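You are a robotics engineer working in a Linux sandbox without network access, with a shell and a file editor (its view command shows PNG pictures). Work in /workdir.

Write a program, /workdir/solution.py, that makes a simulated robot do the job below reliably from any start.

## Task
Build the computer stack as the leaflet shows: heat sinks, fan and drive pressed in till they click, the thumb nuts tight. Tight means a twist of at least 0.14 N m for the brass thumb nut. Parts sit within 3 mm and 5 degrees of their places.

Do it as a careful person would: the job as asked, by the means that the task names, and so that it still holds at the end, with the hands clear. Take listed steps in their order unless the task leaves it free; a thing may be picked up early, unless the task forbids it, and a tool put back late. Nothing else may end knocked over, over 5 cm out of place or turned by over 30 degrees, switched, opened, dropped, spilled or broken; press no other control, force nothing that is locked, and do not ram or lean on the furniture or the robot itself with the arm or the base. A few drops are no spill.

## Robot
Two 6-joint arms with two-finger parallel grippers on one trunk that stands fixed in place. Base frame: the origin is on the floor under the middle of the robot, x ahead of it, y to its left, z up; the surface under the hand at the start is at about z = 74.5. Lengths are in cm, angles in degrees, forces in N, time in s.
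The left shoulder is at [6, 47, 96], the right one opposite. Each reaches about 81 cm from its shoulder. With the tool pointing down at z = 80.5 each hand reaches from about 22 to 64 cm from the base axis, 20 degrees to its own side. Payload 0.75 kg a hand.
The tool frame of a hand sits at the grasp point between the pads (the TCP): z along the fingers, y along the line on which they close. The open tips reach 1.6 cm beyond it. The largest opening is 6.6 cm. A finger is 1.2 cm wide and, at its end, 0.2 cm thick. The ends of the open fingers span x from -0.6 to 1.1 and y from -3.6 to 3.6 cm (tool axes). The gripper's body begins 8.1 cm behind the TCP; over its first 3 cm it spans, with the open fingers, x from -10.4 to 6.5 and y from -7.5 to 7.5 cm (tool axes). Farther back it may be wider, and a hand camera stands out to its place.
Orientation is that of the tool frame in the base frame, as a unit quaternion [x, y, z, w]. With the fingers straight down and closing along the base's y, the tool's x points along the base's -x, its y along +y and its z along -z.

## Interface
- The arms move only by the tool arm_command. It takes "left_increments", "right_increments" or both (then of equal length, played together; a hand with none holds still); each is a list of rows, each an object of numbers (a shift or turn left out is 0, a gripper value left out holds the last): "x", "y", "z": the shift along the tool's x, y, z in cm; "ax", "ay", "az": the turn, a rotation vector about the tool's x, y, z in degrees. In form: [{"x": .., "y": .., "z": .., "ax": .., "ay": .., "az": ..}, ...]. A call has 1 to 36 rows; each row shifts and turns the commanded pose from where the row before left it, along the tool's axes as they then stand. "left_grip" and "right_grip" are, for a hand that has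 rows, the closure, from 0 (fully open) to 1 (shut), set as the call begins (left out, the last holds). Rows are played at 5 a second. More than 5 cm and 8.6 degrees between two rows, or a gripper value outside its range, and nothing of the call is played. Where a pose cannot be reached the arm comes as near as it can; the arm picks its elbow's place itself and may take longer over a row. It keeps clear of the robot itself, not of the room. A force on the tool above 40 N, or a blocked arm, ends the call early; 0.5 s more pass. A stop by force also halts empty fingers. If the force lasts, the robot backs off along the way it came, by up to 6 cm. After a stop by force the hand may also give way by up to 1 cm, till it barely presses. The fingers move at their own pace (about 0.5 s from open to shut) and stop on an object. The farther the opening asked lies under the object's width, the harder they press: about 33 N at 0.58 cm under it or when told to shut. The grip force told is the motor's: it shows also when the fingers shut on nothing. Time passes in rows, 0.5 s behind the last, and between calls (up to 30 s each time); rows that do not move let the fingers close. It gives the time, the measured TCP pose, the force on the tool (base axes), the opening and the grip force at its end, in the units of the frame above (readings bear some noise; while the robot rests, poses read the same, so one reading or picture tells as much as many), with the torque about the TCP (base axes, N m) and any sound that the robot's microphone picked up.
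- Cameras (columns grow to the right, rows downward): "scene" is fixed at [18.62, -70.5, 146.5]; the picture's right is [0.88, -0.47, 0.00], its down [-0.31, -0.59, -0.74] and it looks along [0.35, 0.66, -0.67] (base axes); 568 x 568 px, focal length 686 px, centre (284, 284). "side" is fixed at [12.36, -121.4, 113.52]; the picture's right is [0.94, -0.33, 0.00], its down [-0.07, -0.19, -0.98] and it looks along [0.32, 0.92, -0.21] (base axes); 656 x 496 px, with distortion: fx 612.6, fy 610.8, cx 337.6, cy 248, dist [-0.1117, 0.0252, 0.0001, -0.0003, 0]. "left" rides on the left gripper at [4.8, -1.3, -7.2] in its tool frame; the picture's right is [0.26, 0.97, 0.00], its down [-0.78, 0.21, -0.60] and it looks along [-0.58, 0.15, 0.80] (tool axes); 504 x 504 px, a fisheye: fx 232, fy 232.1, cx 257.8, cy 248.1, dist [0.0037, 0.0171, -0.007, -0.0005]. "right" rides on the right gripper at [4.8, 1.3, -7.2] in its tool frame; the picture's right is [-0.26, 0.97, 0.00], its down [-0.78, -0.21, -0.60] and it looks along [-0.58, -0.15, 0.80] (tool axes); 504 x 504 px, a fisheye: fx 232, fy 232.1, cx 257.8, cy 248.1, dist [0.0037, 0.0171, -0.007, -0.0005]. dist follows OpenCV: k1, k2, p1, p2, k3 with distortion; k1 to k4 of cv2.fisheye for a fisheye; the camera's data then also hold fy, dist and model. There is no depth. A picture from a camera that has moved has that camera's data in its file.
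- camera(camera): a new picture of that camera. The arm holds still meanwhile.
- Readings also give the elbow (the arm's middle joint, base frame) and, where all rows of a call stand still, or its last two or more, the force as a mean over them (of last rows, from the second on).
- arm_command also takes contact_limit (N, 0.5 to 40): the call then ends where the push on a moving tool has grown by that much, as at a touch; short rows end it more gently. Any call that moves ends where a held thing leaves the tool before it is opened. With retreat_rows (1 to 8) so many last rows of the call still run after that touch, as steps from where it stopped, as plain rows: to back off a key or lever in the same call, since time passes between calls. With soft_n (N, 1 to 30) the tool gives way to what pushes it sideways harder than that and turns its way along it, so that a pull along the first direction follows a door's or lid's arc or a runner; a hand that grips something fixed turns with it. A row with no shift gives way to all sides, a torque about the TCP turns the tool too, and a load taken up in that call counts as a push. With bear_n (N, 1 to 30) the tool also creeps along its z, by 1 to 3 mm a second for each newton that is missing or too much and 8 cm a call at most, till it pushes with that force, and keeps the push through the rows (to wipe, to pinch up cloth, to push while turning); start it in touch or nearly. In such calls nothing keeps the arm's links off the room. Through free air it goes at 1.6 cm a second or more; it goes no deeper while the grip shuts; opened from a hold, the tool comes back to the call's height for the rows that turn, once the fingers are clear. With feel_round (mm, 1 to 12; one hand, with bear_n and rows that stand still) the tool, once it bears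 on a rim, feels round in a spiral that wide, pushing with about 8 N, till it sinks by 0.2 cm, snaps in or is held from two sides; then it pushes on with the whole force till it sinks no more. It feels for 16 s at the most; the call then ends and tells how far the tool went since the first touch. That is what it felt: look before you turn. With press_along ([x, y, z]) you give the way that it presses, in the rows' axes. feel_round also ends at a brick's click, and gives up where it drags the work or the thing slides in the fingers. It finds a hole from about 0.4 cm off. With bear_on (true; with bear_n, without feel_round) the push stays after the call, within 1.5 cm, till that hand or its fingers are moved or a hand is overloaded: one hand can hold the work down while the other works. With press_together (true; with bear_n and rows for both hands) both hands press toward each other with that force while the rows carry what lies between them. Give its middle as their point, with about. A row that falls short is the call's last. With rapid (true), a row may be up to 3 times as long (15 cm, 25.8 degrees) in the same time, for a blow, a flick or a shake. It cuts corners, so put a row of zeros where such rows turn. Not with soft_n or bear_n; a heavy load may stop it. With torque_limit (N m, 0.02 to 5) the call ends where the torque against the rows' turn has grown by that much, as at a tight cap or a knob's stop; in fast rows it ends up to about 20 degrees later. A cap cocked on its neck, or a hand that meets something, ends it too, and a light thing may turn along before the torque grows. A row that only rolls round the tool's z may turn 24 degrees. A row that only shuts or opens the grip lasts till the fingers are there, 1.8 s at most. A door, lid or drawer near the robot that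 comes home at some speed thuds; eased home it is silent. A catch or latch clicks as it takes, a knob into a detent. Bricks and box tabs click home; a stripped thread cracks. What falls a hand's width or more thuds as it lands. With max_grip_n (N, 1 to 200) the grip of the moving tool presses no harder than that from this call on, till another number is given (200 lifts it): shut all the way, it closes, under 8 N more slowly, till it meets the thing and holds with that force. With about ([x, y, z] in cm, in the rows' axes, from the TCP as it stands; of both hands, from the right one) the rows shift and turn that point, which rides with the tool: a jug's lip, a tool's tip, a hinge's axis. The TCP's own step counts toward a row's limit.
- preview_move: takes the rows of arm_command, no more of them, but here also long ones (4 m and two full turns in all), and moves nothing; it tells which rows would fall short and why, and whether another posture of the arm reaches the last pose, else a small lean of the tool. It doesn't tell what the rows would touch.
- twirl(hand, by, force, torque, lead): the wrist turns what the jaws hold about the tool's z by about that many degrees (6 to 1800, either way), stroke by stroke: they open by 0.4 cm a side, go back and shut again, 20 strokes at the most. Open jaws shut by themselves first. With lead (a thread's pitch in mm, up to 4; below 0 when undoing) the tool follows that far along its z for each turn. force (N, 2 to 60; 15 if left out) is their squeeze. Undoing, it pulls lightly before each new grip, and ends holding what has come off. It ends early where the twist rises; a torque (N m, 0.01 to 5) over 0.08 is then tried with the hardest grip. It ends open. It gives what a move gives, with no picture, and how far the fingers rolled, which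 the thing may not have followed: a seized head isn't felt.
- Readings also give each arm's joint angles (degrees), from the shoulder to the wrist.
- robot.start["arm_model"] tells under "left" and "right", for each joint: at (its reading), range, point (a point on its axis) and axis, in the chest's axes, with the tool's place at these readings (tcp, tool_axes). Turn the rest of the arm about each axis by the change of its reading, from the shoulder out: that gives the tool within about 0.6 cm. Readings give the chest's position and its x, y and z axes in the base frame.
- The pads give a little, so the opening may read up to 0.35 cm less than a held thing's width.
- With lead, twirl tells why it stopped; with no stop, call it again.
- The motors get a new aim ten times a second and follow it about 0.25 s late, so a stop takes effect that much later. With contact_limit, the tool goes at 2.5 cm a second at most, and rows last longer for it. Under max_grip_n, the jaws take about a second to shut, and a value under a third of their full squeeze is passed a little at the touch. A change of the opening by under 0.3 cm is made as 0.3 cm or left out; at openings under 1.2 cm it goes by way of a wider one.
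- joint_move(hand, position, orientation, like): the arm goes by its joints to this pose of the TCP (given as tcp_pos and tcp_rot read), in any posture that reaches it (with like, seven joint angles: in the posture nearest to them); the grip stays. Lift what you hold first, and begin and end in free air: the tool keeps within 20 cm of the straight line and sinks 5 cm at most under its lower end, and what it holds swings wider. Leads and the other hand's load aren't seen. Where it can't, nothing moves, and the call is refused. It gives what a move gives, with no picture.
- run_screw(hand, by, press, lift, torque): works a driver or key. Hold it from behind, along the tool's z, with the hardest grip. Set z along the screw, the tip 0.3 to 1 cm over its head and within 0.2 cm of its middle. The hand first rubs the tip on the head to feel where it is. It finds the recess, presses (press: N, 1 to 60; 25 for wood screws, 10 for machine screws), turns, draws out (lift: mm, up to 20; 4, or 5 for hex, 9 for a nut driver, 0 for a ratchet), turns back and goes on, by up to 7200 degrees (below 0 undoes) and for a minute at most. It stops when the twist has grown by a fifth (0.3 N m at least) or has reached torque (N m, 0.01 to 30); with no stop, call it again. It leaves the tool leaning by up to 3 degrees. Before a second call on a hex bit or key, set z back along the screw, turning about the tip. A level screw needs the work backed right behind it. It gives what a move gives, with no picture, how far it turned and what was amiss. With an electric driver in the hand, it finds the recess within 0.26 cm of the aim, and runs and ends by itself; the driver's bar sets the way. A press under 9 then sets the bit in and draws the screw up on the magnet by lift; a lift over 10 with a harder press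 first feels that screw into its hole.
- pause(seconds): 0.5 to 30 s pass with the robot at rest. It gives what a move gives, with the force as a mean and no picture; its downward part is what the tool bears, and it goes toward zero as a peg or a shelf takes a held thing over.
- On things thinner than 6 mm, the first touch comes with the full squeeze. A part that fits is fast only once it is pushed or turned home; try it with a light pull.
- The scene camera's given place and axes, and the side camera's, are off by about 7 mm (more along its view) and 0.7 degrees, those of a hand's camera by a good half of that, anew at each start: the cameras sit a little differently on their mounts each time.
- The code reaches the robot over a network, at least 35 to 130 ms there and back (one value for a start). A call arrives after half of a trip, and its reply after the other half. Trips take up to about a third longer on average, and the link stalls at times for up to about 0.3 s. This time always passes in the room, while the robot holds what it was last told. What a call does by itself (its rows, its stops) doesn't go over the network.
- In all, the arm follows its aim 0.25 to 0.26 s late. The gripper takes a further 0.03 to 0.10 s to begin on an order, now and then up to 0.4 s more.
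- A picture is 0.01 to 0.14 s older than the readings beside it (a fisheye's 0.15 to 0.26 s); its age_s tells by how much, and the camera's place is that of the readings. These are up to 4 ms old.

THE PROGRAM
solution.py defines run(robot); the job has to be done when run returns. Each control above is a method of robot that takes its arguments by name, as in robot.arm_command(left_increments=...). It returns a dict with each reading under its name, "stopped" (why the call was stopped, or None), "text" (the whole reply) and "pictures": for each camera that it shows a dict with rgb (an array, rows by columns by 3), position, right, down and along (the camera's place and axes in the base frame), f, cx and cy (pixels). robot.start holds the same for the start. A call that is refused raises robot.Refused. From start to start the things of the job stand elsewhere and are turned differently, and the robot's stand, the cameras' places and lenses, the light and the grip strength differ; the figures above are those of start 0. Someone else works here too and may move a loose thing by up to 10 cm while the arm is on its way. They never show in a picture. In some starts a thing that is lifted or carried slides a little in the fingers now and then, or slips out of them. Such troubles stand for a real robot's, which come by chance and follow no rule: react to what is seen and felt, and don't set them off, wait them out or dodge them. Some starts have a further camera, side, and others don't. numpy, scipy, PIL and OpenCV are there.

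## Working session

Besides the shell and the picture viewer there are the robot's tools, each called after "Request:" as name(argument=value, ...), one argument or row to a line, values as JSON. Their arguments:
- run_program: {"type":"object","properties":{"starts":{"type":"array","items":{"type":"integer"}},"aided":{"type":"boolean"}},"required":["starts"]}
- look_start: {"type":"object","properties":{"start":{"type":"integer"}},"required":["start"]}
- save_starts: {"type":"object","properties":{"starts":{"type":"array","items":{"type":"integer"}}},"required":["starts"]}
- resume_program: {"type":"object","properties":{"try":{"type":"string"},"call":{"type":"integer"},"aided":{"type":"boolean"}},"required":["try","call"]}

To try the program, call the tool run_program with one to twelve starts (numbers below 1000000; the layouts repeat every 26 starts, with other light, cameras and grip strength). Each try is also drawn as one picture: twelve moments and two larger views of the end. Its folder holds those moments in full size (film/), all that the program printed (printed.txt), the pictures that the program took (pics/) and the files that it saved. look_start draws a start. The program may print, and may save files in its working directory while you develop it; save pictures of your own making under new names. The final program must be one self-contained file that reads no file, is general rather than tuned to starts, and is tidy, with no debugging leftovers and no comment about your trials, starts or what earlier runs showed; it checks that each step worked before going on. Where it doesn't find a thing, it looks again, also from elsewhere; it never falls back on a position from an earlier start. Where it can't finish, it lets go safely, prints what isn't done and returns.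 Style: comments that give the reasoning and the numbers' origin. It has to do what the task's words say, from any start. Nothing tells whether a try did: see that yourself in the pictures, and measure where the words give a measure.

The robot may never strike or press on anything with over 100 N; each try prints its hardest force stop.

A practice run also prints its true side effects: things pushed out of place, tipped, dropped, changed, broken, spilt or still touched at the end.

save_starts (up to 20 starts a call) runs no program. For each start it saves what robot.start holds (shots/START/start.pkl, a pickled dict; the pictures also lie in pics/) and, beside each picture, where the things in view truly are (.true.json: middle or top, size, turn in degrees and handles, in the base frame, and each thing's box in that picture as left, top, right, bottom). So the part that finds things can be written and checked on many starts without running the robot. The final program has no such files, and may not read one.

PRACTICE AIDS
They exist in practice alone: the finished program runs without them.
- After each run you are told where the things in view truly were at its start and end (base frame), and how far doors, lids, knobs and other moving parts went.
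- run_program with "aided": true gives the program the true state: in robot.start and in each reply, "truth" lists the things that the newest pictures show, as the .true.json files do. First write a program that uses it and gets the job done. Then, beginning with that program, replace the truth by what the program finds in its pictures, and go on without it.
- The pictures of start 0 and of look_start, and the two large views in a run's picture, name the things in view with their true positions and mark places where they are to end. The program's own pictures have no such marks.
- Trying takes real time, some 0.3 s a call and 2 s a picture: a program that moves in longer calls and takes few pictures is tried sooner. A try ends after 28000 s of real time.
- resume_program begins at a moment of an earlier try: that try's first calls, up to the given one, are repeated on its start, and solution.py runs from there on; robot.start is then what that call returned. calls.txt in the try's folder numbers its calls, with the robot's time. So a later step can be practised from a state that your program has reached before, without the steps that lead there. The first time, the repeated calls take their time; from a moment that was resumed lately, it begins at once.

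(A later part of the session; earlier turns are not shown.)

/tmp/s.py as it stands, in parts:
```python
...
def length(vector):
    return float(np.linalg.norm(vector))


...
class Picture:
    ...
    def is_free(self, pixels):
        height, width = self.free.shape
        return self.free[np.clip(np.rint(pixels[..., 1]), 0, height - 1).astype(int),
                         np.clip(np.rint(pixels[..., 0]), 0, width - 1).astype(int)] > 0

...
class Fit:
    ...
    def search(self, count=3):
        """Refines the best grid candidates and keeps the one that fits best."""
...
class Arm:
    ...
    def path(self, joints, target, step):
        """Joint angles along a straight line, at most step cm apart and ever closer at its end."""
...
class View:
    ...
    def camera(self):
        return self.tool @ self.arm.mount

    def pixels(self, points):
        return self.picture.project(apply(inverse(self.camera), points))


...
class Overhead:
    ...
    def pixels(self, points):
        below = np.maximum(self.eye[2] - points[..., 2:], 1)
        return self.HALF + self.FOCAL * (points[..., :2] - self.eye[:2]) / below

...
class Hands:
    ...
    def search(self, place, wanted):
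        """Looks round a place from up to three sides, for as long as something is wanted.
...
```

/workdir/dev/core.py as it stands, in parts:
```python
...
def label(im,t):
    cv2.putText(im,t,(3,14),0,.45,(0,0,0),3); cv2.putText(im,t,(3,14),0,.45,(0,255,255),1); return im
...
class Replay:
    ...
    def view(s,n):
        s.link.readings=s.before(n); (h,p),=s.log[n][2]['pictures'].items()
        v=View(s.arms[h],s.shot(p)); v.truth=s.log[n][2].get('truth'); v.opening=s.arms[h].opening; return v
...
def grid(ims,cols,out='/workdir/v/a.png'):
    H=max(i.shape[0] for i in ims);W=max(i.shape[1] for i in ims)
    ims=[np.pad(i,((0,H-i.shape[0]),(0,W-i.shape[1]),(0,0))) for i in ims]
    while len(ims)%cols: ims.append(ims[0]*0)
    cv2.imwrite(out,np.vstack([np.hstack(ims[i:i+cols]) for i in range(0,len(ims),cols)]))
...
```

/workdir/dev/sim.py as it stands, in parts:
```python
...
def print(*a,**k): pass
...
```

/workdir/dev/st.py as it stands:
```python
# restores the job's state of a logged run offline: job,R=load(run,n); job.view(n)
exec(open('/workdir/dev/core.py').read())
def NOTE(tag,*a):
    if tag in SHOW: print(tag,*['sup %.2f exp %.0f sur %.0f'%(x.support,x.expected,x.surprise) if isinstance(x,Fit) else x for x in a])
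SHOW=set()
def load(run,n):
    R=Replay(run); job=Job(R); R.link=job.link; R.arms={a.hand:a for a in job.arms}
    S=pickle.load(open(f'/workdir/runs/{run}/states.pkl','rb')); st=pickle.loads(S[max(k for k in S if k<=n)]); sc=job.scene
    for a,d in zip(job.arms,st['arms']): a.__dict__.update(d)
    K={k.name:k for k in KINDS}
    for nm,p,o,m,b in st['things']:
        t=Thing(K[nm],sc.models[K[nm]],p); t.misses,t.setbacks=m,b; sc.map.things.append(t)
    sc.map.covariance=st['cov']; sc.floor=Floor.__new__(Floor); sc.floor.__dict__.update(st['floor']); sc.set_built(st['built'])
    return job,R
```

View /workdir/v/a.png

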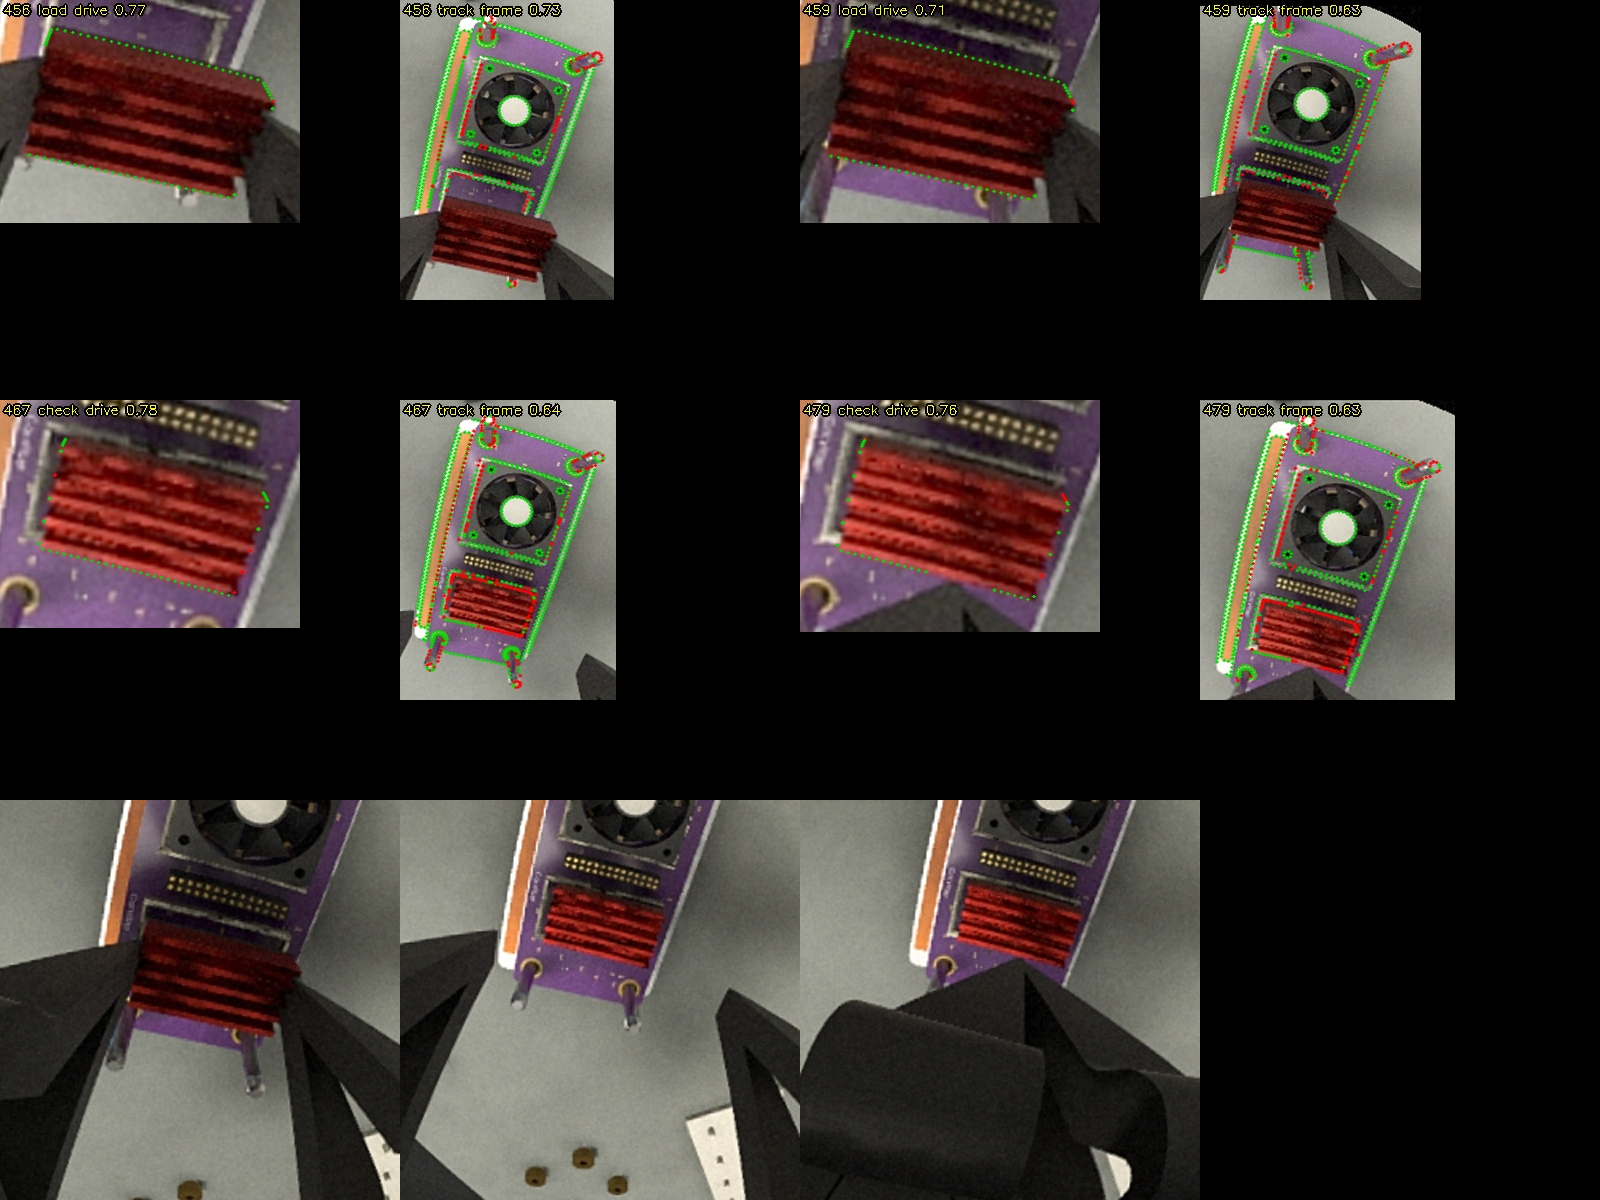

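```bash
cd /workdir; python - <<'E'
import glob,re,pickle,numpy as np,os
for f in sorted(glob.glob('runs/0[23]*/notes.txt')):
    L=open(f).read().split('\n'); run=f.split('/')[1]
    if not os.path.exists(f'runs/{run}/log.pkl'): continue
    ev=[i for i,l in enumerate(L) if 'the held thing left' in l]
    log=None
    for i in ev:
        n=int(L[i].split()[0])
        if any(' DROP ' in l and abs(int(l.split()[0])-n)<6 for l in L if l): continue
        j=max(k for k in range(i) if ' grasp ' in L[k]) if any(' grasp ' in l for l in L[:i]) else None
        if j is None: continue
        g=int(L[j].split()[0])
        if n-g>25 : continue
        log=log or pickle.load(open(f'runs/{run}/log.pkl','rb')); h=L[j].split()[3]
        pos=np.array(log[n][2][h+'_tcp_pos']); fr=[t['centre'] for e in log[max(0,n-60):n+30] for t in e[2].get('truth',[]) if t['name']=='stack frame']
        print(run,n,L[j].split(' grasp ')[1][:48],'calls after',n-g,'at',pos.round(1),'frame dist %.1f'%np.linalg.norm(pos[:2]-fr[-1][:2]) if fr else '', re.search(r'row \d+',L[i])[0])
E
python - <<'E'
exec(open('/workdir/dev/st.py').read())
job,R=load('038_start105',1090); ims=[]
for n,h in R.cams:
    if 1091<=n<=1135 or 1180<=n<=1230:
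        v=R.view(n); c=np.array([37.5,3,75.1]) if n<1180 else np.array([37.5,3,75.1]); d=length(c-v.camera[:3,3]); p=v.pixels(c[None])[0]
        if d>28 or not v.picture.is_free(p): continue
        half=232/d*5; s=200/2/half
        ims.append(label(cv2.warpAffine(np.ascontiguousarray(v.picture.rgb[...,::-1]).astype(np.uint8),np.array([[s,0,-(p[0]-half)*s],[0,s,-(p[1]-half)*s]]),(200,200),flags=cv2.INTER_CUBIC),f'{n} d{d:.0f}'))
grid(ims[:18],6)
E
awk '$1>=1097' runs/038_start105/notes.txt | grep -E "nut" | grep -v -E " (ring|move|settle) " | cut -c1-110 | head -60
```

```text
021_start30 374 left fan [37.06 21.32 75.1 ] 5.52 0.12 calls after 7 at [43.1 17.1 85.3] frame dist 6.7 row 9
027_start58 615 left top panel [54.89 31.16 76.03] 0.02 0.54 calls after 7 at [48.4 21.1 83.8] frame dist 7.7 row 8
033_start74 54 left main board [39.21 43.95 76.2 ] 0.75 10.78 calls after 5 at [41.8 43.4 81. ] frame dist 23.6 row 5
034_start74 60 left main board [39.07 43.89 76.15] 0.75 10.81 calls after 7 at [40.2 43.5 84.4] frame dist 24.6 row 5
034_start81 296 left add-on board [42.98 52.15 76.17] 0.04 0.07 calls after 7 at [42.  41.2 83.9] frame dist 18.1 row 12
034_start84 915 right thumb nut [ 58.21 -14.32  75.07] 6.82 7.99 calls after 7 at [47.  -4.8 79.6] frame dist 17.7 row 6
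036_start99 688 left top panel [48.37 29.27 75.79] 0.01 0.62 calls after 7 at [35.4 20.2 84.4] frame dist 11.2 row 9
038_start105 1088 left thumb nut [35.6  -0.86 75.1 ] 0.00 0.00 calls after 7 at [35.6  4.  84.9] frame dist 8.4 row 12
038_start105 1178 left thumb nut [49.   20.07 75.45] 11.53 37.00 calls after 6 at [48.4 20.6 78.8] frame dist 12.7 row 5
1097 t2019 new thumb nut sup 0.52 exp 40 sur 0 0.69 37.63 [37.27  2.97 74.38]
1120 t2058 new thumb nut sup 0.66 exp 40 sur 0 0.68 36.80 [37.67  2.94 74.53]
1120 t2058 new thumb nut sup 0.61 exp 44 sur 3 0.80 38.72 [38.12  3.25 75.43]
1120 t2058 track thumb nut sup 0.49 exp 43 sur 6 True
1120 t2058 nudged thumb nut sup 0.50 exp 41 sur 1 [-0.2  -0.32 -0.03][ 1.7 -0.   0. ]
1120 t2058 track thumb nut sup 0.50 exp 41 sur 1 True
1122 t2083 track thumb nut sup 0.45 exp 40 sur 18 False
1122 t2083 new thumb nut sup 0.50 exp 40 sur 2 0.91 37.37 [37.92  3.08 74.56]
1122 t2083 trouble the thumb nut isn't where it was
1128 t2105 track thumb nut sup 0.16 exp 40 sur 0 False
1128 t2105 new thumb nut sup 0.60 exp 45 sur 0 0.90 37.55 [36.71  3.14 75.53]
1128 t2105 trouble the thumb nut isn't where it was
1151 t2142 track thumb nut sup 0.73 exp 43 sur 0 True
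1151 t2142 track thumb nut sup 0.71 exp 40 sur 0 True
1151 t2142 track thumb nut sup 0.63 exp 41 sur 0 True
1151 t2142 nudged thumb nut sup 0.66 exp 43 sur 1 [-0.28  0.28 -0.08][ 0.6  0.  -0. ]
1151 t2142 track thumb nut sup 0.66 exp 43 sur 1 True
1155 t2177 track thumb nut sup 0.55 exp 39 sur 13 True
1155 t2177 sides thumb nut [0.55 0.36 0.3 ][22.6 17.1 19.8]
1155 t2177 grasp left thumb nut [37.24  2.99 75.43] 41.40 15.00
1161 t2186 load thumb nut sup 0.47 exp 25 sur 1 [ 0.05 -0.02  0.4 ][ 0.2 -8.7 -0.5] [-0.88 -0.02  1.68]
1163 t2202 load thumb nut sup 0.60 exp 24 sur 1 [ 0.17  0.   -0.57][ 0.1  7.6 -0.4] [-0.48 -0.01  1.22]
1163 t2202 rest left thumb nut [49.3  19.98 75.45] 0.10
1172 t2223 track thumb nut sup 0.66 exp 41 sur 1 True
1172 t2223 sides thumb nut [0.66 0.32 0.33][27.8 22.7 20.1]
1172 t2223 grasp left thumb nut [49.   20.07 75.45] 11.53 37.00
1180 t2238 trouble the thumb nut slipped out of the fingers
1182 t2245 new thumb nut sup 0.47 exp 40 sur 1 0.75 36.78 [48.7  20.06 74.35]
1184 t2252 new thumb nut sup 0.58 exp 40 sur 0 0.73 37.78 [48.71 20.25 74.52]
1187 t2264 new thumb nut sup 0.46 exp 40 sur 1 0.68 37.90 [48.57 20.03 74.39]
1211 t2307 new thumb nut sup 0.43 exp 47 sur 2 0.60 39.70 [48.08 20.21 75.22]
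1211 t2307 new thumb nut sup 0.60 exp 40 sur 1 0.73 36.94 [48.76 20.05 74.33]
1211 t2307 new thumb nut sup 0.53 exp 40 sur 1 0.74 36.95 [48.75 20.22 74.42]
1211 t2307 new thumb nut sup 0.59 exp 40 sur 0 0.73 38.13 [48.75 20.26 74.44]
1211 t2307 new thumb nut sup 0.52 exp 40 sur 0 0.57 38.35 [48.82 20.18 74.47]
1214 t2332 new thumb nut sup 0.55 exp 30 sur 0 0.70 37.68 [48.74 20.09 74.52]
1216 t2339 new thumb nut sup 0.58 exp 40 sur 0 0.77 36.99 [48.71 20.24 74.47]
1218 t2344 track thumb nut sup 0.20 exp 40 sur 1 False
1218 t2344 new thumb nut sup 0.38 exp 43 sur 1 0.93 37.13 [48.34 20.68 75.37]
1218 t2344 trouble the thumb nut isn't where it was
1220 t2350 track thumb nut sup 0.44 exp 40 sur 2 True
1222 t2355 track thumb nut sup 0.30 exp 40 sur 1 False
1222 t2355 new thumb nut sup 0.27 exp 40 sur 1 0.79 36.71 [48.79 20.05 74.33]
1222 t2355 trouble the thumb nut isn't where it was
1224 t2358 track thumb nut sup 0.40 exp 40 sur 1 True
1226 t2363 track thumb nut sup 0.34 exp 40 sur 0 False
1226 t2363 new thumb nut sup 0.33 exp 40 sur 1 0.77 36.77 [48.78 20.05 74.36]
1226 t2363 trouble the thumb nut isn't where it was
1249 t2399 track thumb nut sup 0.29 exp 40 sur 1 False
1249 t2399 new thumb nut sup 0.48 exp 41 sur 2 0.52 37.47 [48.12 20.59 75.6 ]
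1249 t2399 track thumb nut sup 0.60 exp 40 sur 0 True
1249 t2399 track thumb nut sup 0.49 exp 40 sur 1 True
1249 t2399 track thumb nut sup 0.59 exp 40 sur 1 True
1249 t2399 track thumb nut sup 0.61 exp 40 sur 1 True
1252 t2426 track thumb nut sup 0.30 exp 40 sur 1 False
1252 t2426 new thumb nut sup 0.29 exp 40 sur 1 0.75 36.97 [48.73 20.07 74.37]
1252 t2426 trouble the thumb nut isn't where it was
1254 t2429 track thumb nut sup 0.45 exp 40 sur 1 True
1256 t2434 track thumb nut sup 0.30 exp 40 sur 0 False
1256 t2434 new thumb nut sup 0.31 exp 40 sur 2 0.77 36.86 [48.79 20.06 74.29]
```

View /workdir/v/a.png

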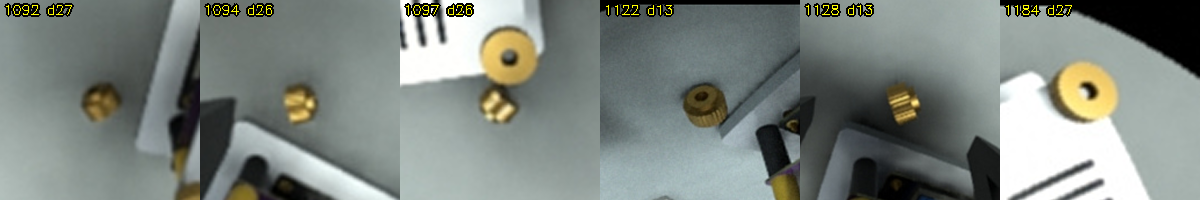

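```bash
cd /workdir; for s in 101 103 106 111; do echo == $s; grep -E "call .*(stopped in|Refused|blocked)" runs/038_start$s/notes.txt | cut -c1-260; done; echo; awk '$1>=222 && $1<=300' runs/038_start103/notes.txt | grep -v -E " (ring|track|new) " | cut -c1-130 | head -70
```

```text
== 101
== 103
976 t1647 call arm_command stopped in row 8 (left hand): the torque grew by the amount asked; the commanded pose is now the measured one stopped in row 8 (left hand): the torque grew by the amount asked; the commanded pose is now the measured one
1099 t1860 call arm_command stopped in row 8 (left hand): the torque grew by the amount asked; the commanded pose is now the measured one stopped in row 8 (left hand): the torque grew by the amount asked; the commanded pose is now the measured one
1202 t2054 call arm_command stopped in row 8 (left hand): the torque grew by the amount asked; the commanded pose is now the measured one stopped in row 8 (left hand): the torque grew by the amount asked; the commanded pose is now the measured one
1323 t2280 call arm_command stopped in row 8 (left hand): the torque grew by the amount asked; the commanded pose is now the measured one stopped in row 8 (left hand): the torque grew by the amount asked; the commanded pose is now the measured one
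== 106
== 111
186 t337 call arm_command stopped in row 1 (left hand): the force on the tool passed its limit at 40 N (the readings are from after the stop); the commanded pose is now the measured one stops so far: 1, the hardest at 40 N | stopped in row 1 (left hand): the f
720 t1226 call arm_command stopped in row 9 (left hand): the torque grew by the amount asked; the commanded pose is now the measured one stops so far: 1, the hardest at 40 N | stopped in row 9 (left hand): the torque grew by the amount asked; the commanded pos
878 t1511 call arm_command stopped in row 7 (left hand): the torque grew by the amount asked; the commanded pose is now the measured one stops so far: 1, the hardest at 40 N | stopped in row 7 (left hand): the torque grew by the amount asked; the commanded pos
1006 t1746 call arm_command stopped in row 7 (left hand): the torque grew by the amount asked; the commanded pose is now the measured one stops so far: 1, the hardest at 40 N | stopped in row 7 (left hand): the torque grew by the amount asked; the commanded po
1160 t2067 call arm_command stopped in row 8 (left hand): the torque grew by the amount asked; the commanded pose is now the measured one stops so far: 1, the hardest at 40 N | stopped in row 8 (left hand): the torque grew by the amount asked; the commanded po

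222 t447 nudged frame sup 0.71 exp 527 sur 12 [-0.14  0.12 -0.16][0.2 0.1 0.3]
222 t447 sides small heat sink [0.98 0.58 0.63][21.1 44.3 39.6]
222 t447 grasp left small heat sink [38.96 -0.21 75.2 ] 4.57 0.02
223 t449 move left [-0.23  0.04 -0.39] 0.00 [13.3, -18.0, -3.3] 2.57
224 t451 move left [-0.08 -0.05  0.08] 0.00 [-4.1, 6.1, 2.1] 2.57
225 t452 move left [ 0.09 -0.11  0.24] 0.00 [1.0, -2.2, 2.7] 2.57
226 t454 move left [ 0.07 -0.07  0.09] 0.00 [3.0, -5.0, 1.4] 2.57
227 t455 closed 1.27 1.40 [-0.01  0.04  0.12][ 0.  -0.1 -0. ] True
228 t456 move left [ 0.06 -0.01 -0.18] 0.00 [1.3, -2.1, -6.7] 1.27
229 t456 load small heat sink sup 0.74 exp 21 sur 1 [-0.06 -0.    0.01][-0.  -0.7  0.1] [ 0.38 -0.    2.17]
229 t456 seat small heat sink 45.62
230 t460 move left [0.2  0.09 0.05] 0.00 [11.2, -11.4, -2.3] 1.27
231 t460 load small heat sink sup 0.75 exp 22 sur 0 [-0.07  0.01  0.16][-0.1 -0.2  0.4] [0.3  0.02 2.32]
232 t461 move left [0.22 0.1  0.13] 0.00 [-4.3, 5.0, -2.0] 1.27
233 t463 move left [-0.04  0.04  0.06] 0.00 [2.3, -1.5, 3.4] 1.27
234 t463 nudged drive sup 0.72 exp 85 sur 14 [-0.64 -1.04 -1.48][-0.   0.  -0.4]
234 t463 load small heat sink sup 0.54 exp 20 sur 0 [ 0.    0.01 -0.  ][-0.1  0.2  0.1] [0.31 0.03 2.32]
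235 t465 move left [-0.03 -0.06  0.04] 0.00 [-7.0, 6.4, 1.3] 1.27
236 t466 move left [ 0.05 -0.15  0.11] 0.00 [-4.0, 4.6, 3.7] 1.27
237 t467 move left [-0.04  0.07  0.11] 0.00 [-3.1, 4.9, 2.0] 1.27
238 t468 move left [-0.01 -0.08 -0.  ] 0.00 [-2.9, 1.9, 1.8] 1.27
239 t469 move left [ 0.05 -0.01 -0.  ] 0.00 [-1.7, 1.2, -1.4] 1.27
239 t469 settle 4 0.06 [ 0.05 -0.02 -0.  ]
240 t470 move left [-0.02  0.09  0.3 ] 5 [-0.1, 0.5, 18.0] 1.27
240 t470 gap small heat sink 0.30 0.20
241 t472 move left [0.29 0.09 0.02] 0.00 [6.7, -7.5, -3.2] 1.27
242 t472 load small heat sink sup 0.57 exp 20 sur 0 [ 0.01 -0.01  0.  ][-0.   0.1 -0. ] [0.32 0.02 2.32]
243 t473 move left [0.22 0.27 0.05] 0.00 [1.8, -1.4, 2.4] 1.27
244 t474 move left [-0.06  0.03 -0.13] 0.00 [-7.4, 7.6, 2.1] 1.27
245 t475 move left [-0.1   0.02 -0.07] 0.00 [-4.3, 3.5, -3.1] 1.27
246 t476 move left [-0.02 -0.01 -0.05] 0.00 [6.8, -7.8, -3.0] 1.27
246 t476 settle 3 0.02 [-0.02 -0.   -0.05]
247 t478 move left [-0.1   0.01  0.3 ] 5 [0.6, -0.3, 15.0] 1.27
247 t478 gap small heat sink 0.30 0.20
248 t479 move left [ 0.26 -0.02 -0.08] 0.00 [2.7, -3.7, -5.2] 1.27
249 t479 load small heat sink sup 0.63 exp 20 sur 0 [-0.01  0.   -0.01][-0.   0.4  0.1] [0.33 0.02 2.31]
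250 t481 move left [ 0.34 -0.01  0.3 ] 0.00 [5.0, -4.3, 0.1] 1.27
251 t482 move left [0.28 0.08 0.34] 0.00 [0.1, 1.6, 9.1] 1.27
252 t483 move left [0.28 0.13 0.24] 0.00 [0.1, 2.1, 10.6] 1.27
253 t484 move left [0.26 0.15 0.2 ] 0.00 [-4.3, 7.8, 8.0] 1.27
254 t485 move left [0.25 0.16 0.19] 0.00 [1.6, 2.6, 9.9] 1.27
254 t485 settle 4 0.31 [0.26 0.16 0.19]
255 t486 move left [0.34 0.15 0.52] 5 [-9.1, 14.8, 20.7] 1.27
255 t486 gap small heat sink 0.52 0.20
256 t488 move left [-1.05 -0.58 -0.77] 0.00 [5.2, -6.3, -5.3] 1.27
257 t488 nudged drive sup 0.62 exp 95 sur 0 [ 0.18 -0.37 -0.03][-0. -0. -0.]
257 t488 load small heat sink sup 0.39 exp 21 sur 0 [ 0.16 -0.01 -0.11][-0.  -5.1  0.7] [0.28 0.02 2.22]
258 t490 move left [-1.2  -0.69 -0.53] 0.00 [-10.0, 10.4, 3.6] 1.27
259 t492 move left [ 0.36  0.42 -0.76] 0.00 [0.6, -0.6, -5.7] 1.27
260 t493 trouble the arm was stopped
261 t495 move left [-0.07  0.17 -0.08] 0.00 [2.0, -2.0, 2.7] 1.27
262 t495 load small heat sink sup 0.83 exp 20 sur 0 [-0.09 -0.01  0.03][-0.   3.6 -0.2] [0.33 0.   2.23]
262 t495 rest left small heat sink [49.  14.5 74.5] 0.03
263 t498 move left [-0.02  0.02 -0.24] 0.00 [14.0, -9.7, -3.3] 1.27
264 t499 move left [-0.06 -0.09 -0.06] 0.00 [1.8, -1.6, 2.9] 1.27
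265 t501 move left [ 0.09 -0.15  0.08] 0.00 [-8.1, 6.1, 3.6] 1.27
266 t502 move left [-0.03  0.02  0.08] 0.00 [-7.3, 6.4, 0.0] 1.27
268 t505 move left [ 0.08 -0.05  0.03] 0.00 [5.8, -3.7, -5.1] 2.48
269 t507 move left [ 0.04  0.09 -0.18] 0.00 [13.7, -10.0, -3.8] 6.58
270 t507 sides small heat sink [1.03 0.71 0.74][25.1 44.2 45.3]
270 t507 grasp left small heat sink [49.08 14.39 75.2 ] 4.56 0.03
271 t509 move left [ 0.02  0.05 -0.11] 0.00 [14.1, -10.0, -4.0] 2.57
272 t511 move left [-0.13  0.09 -0.07] 0.00 [-6.0, 4.6, 2.8] 2.57
273 t512 move left [ 0.19 -0.11  0.27] 0.00 [-7.6, 5.6, 2.1] 2.57
274 t513 move left [ 0.23 -0.13  0.44] 0.00 [2.2, -1.5, 3.0] 2.57
275 t514 move left [ 0.15 -0.09  0.34] 0.00 [2.1, -1.2, 3.7] 2.57
276 t515 closed 1.27 1.40 [ 0.02 -0.01  0.06][ 0. -0.  0.] True
277 t517 move left [ 0.05 -0.07  0.01] 0.00 [0.8, -1.7, -5.9] 1.27
278 t517 load small heat sink sup 0.76 exp 26 sur 0 [0.02 0.02 0.01][ 0.  -0.4  0.1] [0.53 0.02 2.28]
278 t517 seat small heat sink 45.55
```

```bash
cd /workdir; cat src/d_arm.py | sed -n 1,17p; sed -n 31,122p src/d_arm.py; sed -n 143,260p src/d_arm.py
```

```text
# ---------------------------------------------------------------------------
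# The arms
# ---------------------------------------------------------------------------

TABLE = 74.5
DOWN = np.diag([-1.0, 1.0, -1.0])
REAL_JOINTS = [0, 1, 3, 4, 5, 6]   # the readings list a third joint that is fixed
HAND_LENGTH = 20.0                 # from the wrist's centre to the TCP
ARM_LENGTH = 59.3                  # to the wrist's centre, with the elbow still bent by 24 degrees

# Measured on the arm: how far each joint trails its command while it moves, how far
# gravity bends it per cm of lever, and how stiff it is (N cm per radian).
TRAIL = np.array([0.12, 0.78, 0.45, 0.15, 0.23, 0.2]) * DEG
SAG = np.array([0, 0.022, 0.014, 0, 0, 0]) * DEG
STIFFNESS = np.array([117, 630, 540, 30, 100, 30]) / DEG


class Link:
    """The connection to the robot. It keeps the newest readings and counts the snaps heard."""

    def __init__(self, robot):
        self.robot, self.start, self.readings = robot, robot.start, robot.start
        self.snaps = 0

    def call(self, name, **arguments):
        try:
            self.readings = getattr(self.robot, name)(**arguments)
        except self.robot.Refused as refusal:
            raise Trouble(f"the robot refused: {refusal}") from refusal
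        self.snaps += any(sound in self.readings.get("heard", "") for sound in ("snap", "click"))
        NOTE("call", name, self.readings)  #DEV
        return self.readings

    def shot(self, camera):
        return self.robot.camera(camera=camera)["pictures"][camera]


class Arm:
    """One arm, steered in true poses.

    The true joint angles differ from their readings by constant offsets, which
    the map estimates from the pictures, along with the camera's mount.
    """

    def __init__(self, link, hand):
        self.link, self.hand = link, hand
        model, chest = link.start["arm_model"][hand], link.start["chest position"]
        self.home = np.array(model["at"])[REAL_JOINTS] * DEG
        self.limits = np.array(model["range"])[REAL_JOINTS] * DEG
        self.points = np.array(model["point"])[REAL_JOINTS] + chest
        self.axes = unit(np.array(model["axis"])[REAL_JOINTS])
        self.home_tool = squared_up(pose(np.array(model["tool_axes"]).T,
                                         np.add(model["tcp"], chest)))
        self.shoulder = self.points[1]
        self.offsets = np.zeros(6)
        self.mount = inverse(self.read_pose()) @ Picture(link.start["pictures"][hand]).told
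        self.command = self.read_pose()
        self.bias = np.zeros(6)
        self.load = None   # the thing in the fingers, with its pose in the tool's axes
        self.tint = None   # the table's colour as this arm's camera shows it

    def reading(self, name):
        return self.link.readings[f"{self.hand}_{name}"]

    def read_pose(self):
        return pose(Rotation.from_quat(self.reading("tcp_rot")).as_matrix(),
                    self.reading("tcp_pos"))

    def forward(self, joints):
        """The tool's pose at these joint angles, and its 6 x 6 Jacobian."""
        moved, axes, points = np.eye(4), [], []
        for axis, point, angle in zip(self.axes, self.points, joints - self.home):
            axes.append(moved[:3, :3] @ axis)
            points.append(moved[:3, :3] @ point + moved[:3, 3])
            rotation = turn(axis * angle)
            moved = moved @ pose(rotation, point - rotation @ point)
        tool = moved @ self.home_tool
        return tool, np.c_[np.cross(axes, tool[:3, 3] - points), axes].T

    def solve(self, target, joints):
        """The joint angles nearest to the given ones that reach the target."""
        scale = np.repeat([1.0, HAND_LENGTH], 3)
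        for _ in range(40):
            tool, jacobian = self.forward(joints)
            miss = scale * np.r_[target[:3, 3] - tool[:3, 3],
                                 turn_vector(target[:3, :3] @ tool[:3, :3].T)]
            if length(miss) < 1e-3:
                break
            jacobian = jacobian * scale[:, None]
            step = np.linalg.solve(jacobian.T @ jacobian + 0.05 * np.eye(6), jacobian.T @ miss)
            joints = joints + step * min(1, 0.35 / np.abs(step).max())
            joints[2] = max(joints[2], 8 * DEG)
        return joints

    def posture(self, target):
        """The joint angles for a target, with the elbow up and the roll within its range."""
        toward = heading(target[:3, 3] - self.shoulder)
        joints = np.array([toward * self.axes[0, 2], 45, 55, 0, 70, 0]) * DEG
        tool, jacobian = self.forward(joints)
        aligned = swing(target[:3, 2], tool[:3, 2]) @ target[:3, :3]
        joints[5] = turn_vector(aligned @ tool[:3, :3].T) @ jacobian[3:, 5]
        joints = self.solve(target, joints)
        joints[5] = wrap(joints[5], 2 * np.pi)
        return joints

    def wrist(self, target):
        """The wrist's centre, from the shoulder, with the tool at the target."""
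        return target[:3, 3] - HAND_LENGTH * target[:3, 2] - self.shoulder

    def joints(self):
        """The true joint angles. The pose's reading refines theirs, which are rounded."""
        joints = np.array(self.reading("joint angles"))[REAL_JOINTS] * DEG
        tool, jacobian = self.forward(joints)
        miss, slopes = self.read_pose()[:3, 3] - tool[:3, 3], jacobian[:3]
        fine = slopes.T @ np.linalg.solve(slopes @ slopes.T + 100 * np.eye(3), miss)
        return joints + fine + self.offsets

    @property
    def tool(self):
        return self.forward(self.joints)[0]

    @property
    def opening(self):
        return self.reading("grip_width")

    def _aim(self, joints, direction, push):
        """The pose to command so that joints moving in this direction arrive and push."""
        jacobian = self.forward(joints)[1]
        lead = TRAIL * direction + SAG * jacobian[2] + self.bias
        return self.forward(joints - self.offsets + lead + push @ jacobian[:3] / STIFFNESS)[0]

    def _rows(self, aims):
        """Rows within the robot's limits (5 cm, 8.6 degrees) that pass through the aims."""
        rows = []
        for aim in aims:
            way = aim[:3, 3] - self.command[:3, 3]
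            spin = turn_vector(self.command[:3, :3].T @ aim[:3, :3])
            count = int(max(length(way) / 4.9, length(spin) / (8.4 * DEG))) + 1
            for k in range(count):
                step = (self.command[:3, :3] @ turn(spin * k / count)).T @ way
                values = np.r_[step, spin / DEG] / count
                rows.append(dict(zip(("x", "y", "z", "ax", "ay", "az"), map(float, values))))
            self.command = aim
        return rows

    def _play(self, rows, opening=None, **settings):
        if opening is not None:
            settings[f"{self.hand}_grip"] = float(np.clip(1 - opening / FULL_OPENING, 0, 1))
        for first in range(0, len(rows), 36):
            part = {f"{self.hand}_increments": rows[first:first + 36]}
            if self.link.call("arm_command", **part, **settings)["stopped"]:
                self.guess_command()
                return False
        return True

    def path(self, joints, target, step):
        """Joint angles along a straight line, at most step cm apart and ever closer at its end."""
        place, last = self.forward(joints)[0][:3, 3], self.posture(target)
        spin = np.abs(last - joints)[[0, 3, 5]].sum()
        count = int(1.5 * max(length(target[:3, 3] - place) / step, spin / (8 * DEG))) + 1
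        for share in 1 - (1 - np.arange(1, count + 1) / count) ** 1.5:
            between = joints + share * (last - joints)
            passing = pose(self.forward(between)[0][:3, :3],
                           place + share * (target[:3, 3] - place))
            yield share, self.solve(self.within_reach(passing), between)

    def move(self, *targets, step=4.0, opening=None, push=0.0, learn=0.3):
        """Goes straight from target to target, and at the last pushes down with push N.

        Returns whether the robot played it all. What the joints miss at the end
        goes into the bias with the share learn, which must be 0 in touch.
        """
        joints, aims = self.joints, []
        for target in targets:
            first = joints
            path = list(self.path(first, self.within_reach(target), step))
            for (share, following), (before, _) in zip(path, [(0, None)] + path):
                direction = np.tanh((following - joints) / (share - before) / (0.2 * DEG))
                joints = following
                force = push * share * (target is targets[-1])
                aims.append(self._aim(joints, direction, -UP * force))
        done = self._play(self._rows(aims) + [{"x": 0.0}], opening)
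        NOTE("joints", self.hand, joints, self.joints, direction, self.forward(joints)[1][2], self.bias, push, learn, done)  #DEV
        if done and learn and length((self.forward(joints)[0] - self.tool)[:3, 3]) > 1.3:
            # Friction leaves 0.7 cm at the most, so the robot has cut the way short.
            self.guess_command()
            done = False
        if done:
            self.bias += learn * np.clip(joints - self.joints, -DEG, DEG)
        NOTE("move", self.hand, self.tool[:3, 3] - targets[-1][:3, 3], push, self.reading("force"), self.opening)  #DEV
        return done

    def grip(self, opening):
        self._play([{"x": 0.0}], opening)

    def roll(self, degrees, step, opening=None, feed=0.0, pivot=0.0, **settings):
        """Turns about the tool's axis, or about one pivot cm along its x from it.

        Without a pivot only the last joint moves. Returns whether it got there.
        """
        count = int(np.ceil(abs(degrees) / step)) or 1
        self.command = self.command @ pose(about_z(degrees), (pivot, 0, feed)) @ shift(-pivot)
        rows = [{"az": float(degrees / count), "z": feed / count}] * count
        if pivot:
            settings["about"] = [pivot, 0.0, 0.0]
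        # The fingers get 0.6 s to open first.
        return self._play([{"x": 0.0}] * 3 * (opening is not None) + rows, opening, **settings)

    def guess_command(self):
        """Takes the commanded pose for the one that would hold the arm where it is."""
        self.command = self._aim(self.joints, 0, np.zeros(3))

    def synchronise(self):
        """Makes the commanded pose known again. To be used in free air."""
        self.bias = np.zeros(6)
        self.guess_command()
        self.link.call("joint_move", hand=self.hand,
                       position=[float(value) for value in self.command[:3, 3]],
                       orientation=[float(value) for value in
                                    Rotation.from_matrix(self.command[:3, :3]).as_quat()])
```

```bash
cd /workdir && ls && wc -l src/* && cat solution.py && ls runs | tail -5
```

```text
__pycache__
build.py
crop.py
dev
mont.py
pics
runs
shots
solution.py
src
start0
v
   108 src/a_geometry.py
   384 src/b_picture.py
   247 src/c_models.py
   253 src/d_arm.py
     7 src/doc.txt
   189 src/e_map.py
   279 src/f_finder.py
   300 src/g_scene.py
   407 src/h_plan.py
   287 src/i_hands.py
   381 src/j_job.py
  2842 total
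DROPS={'large heat sink':0.45,'small heat sink':0.45,'fan':0.45,'drive':0.5,'thumb nut':0.2}
exec(open('/workdir/dev/harness.py').read())
038_start107
038_start108
038_start109
038_start110
038_start111
```

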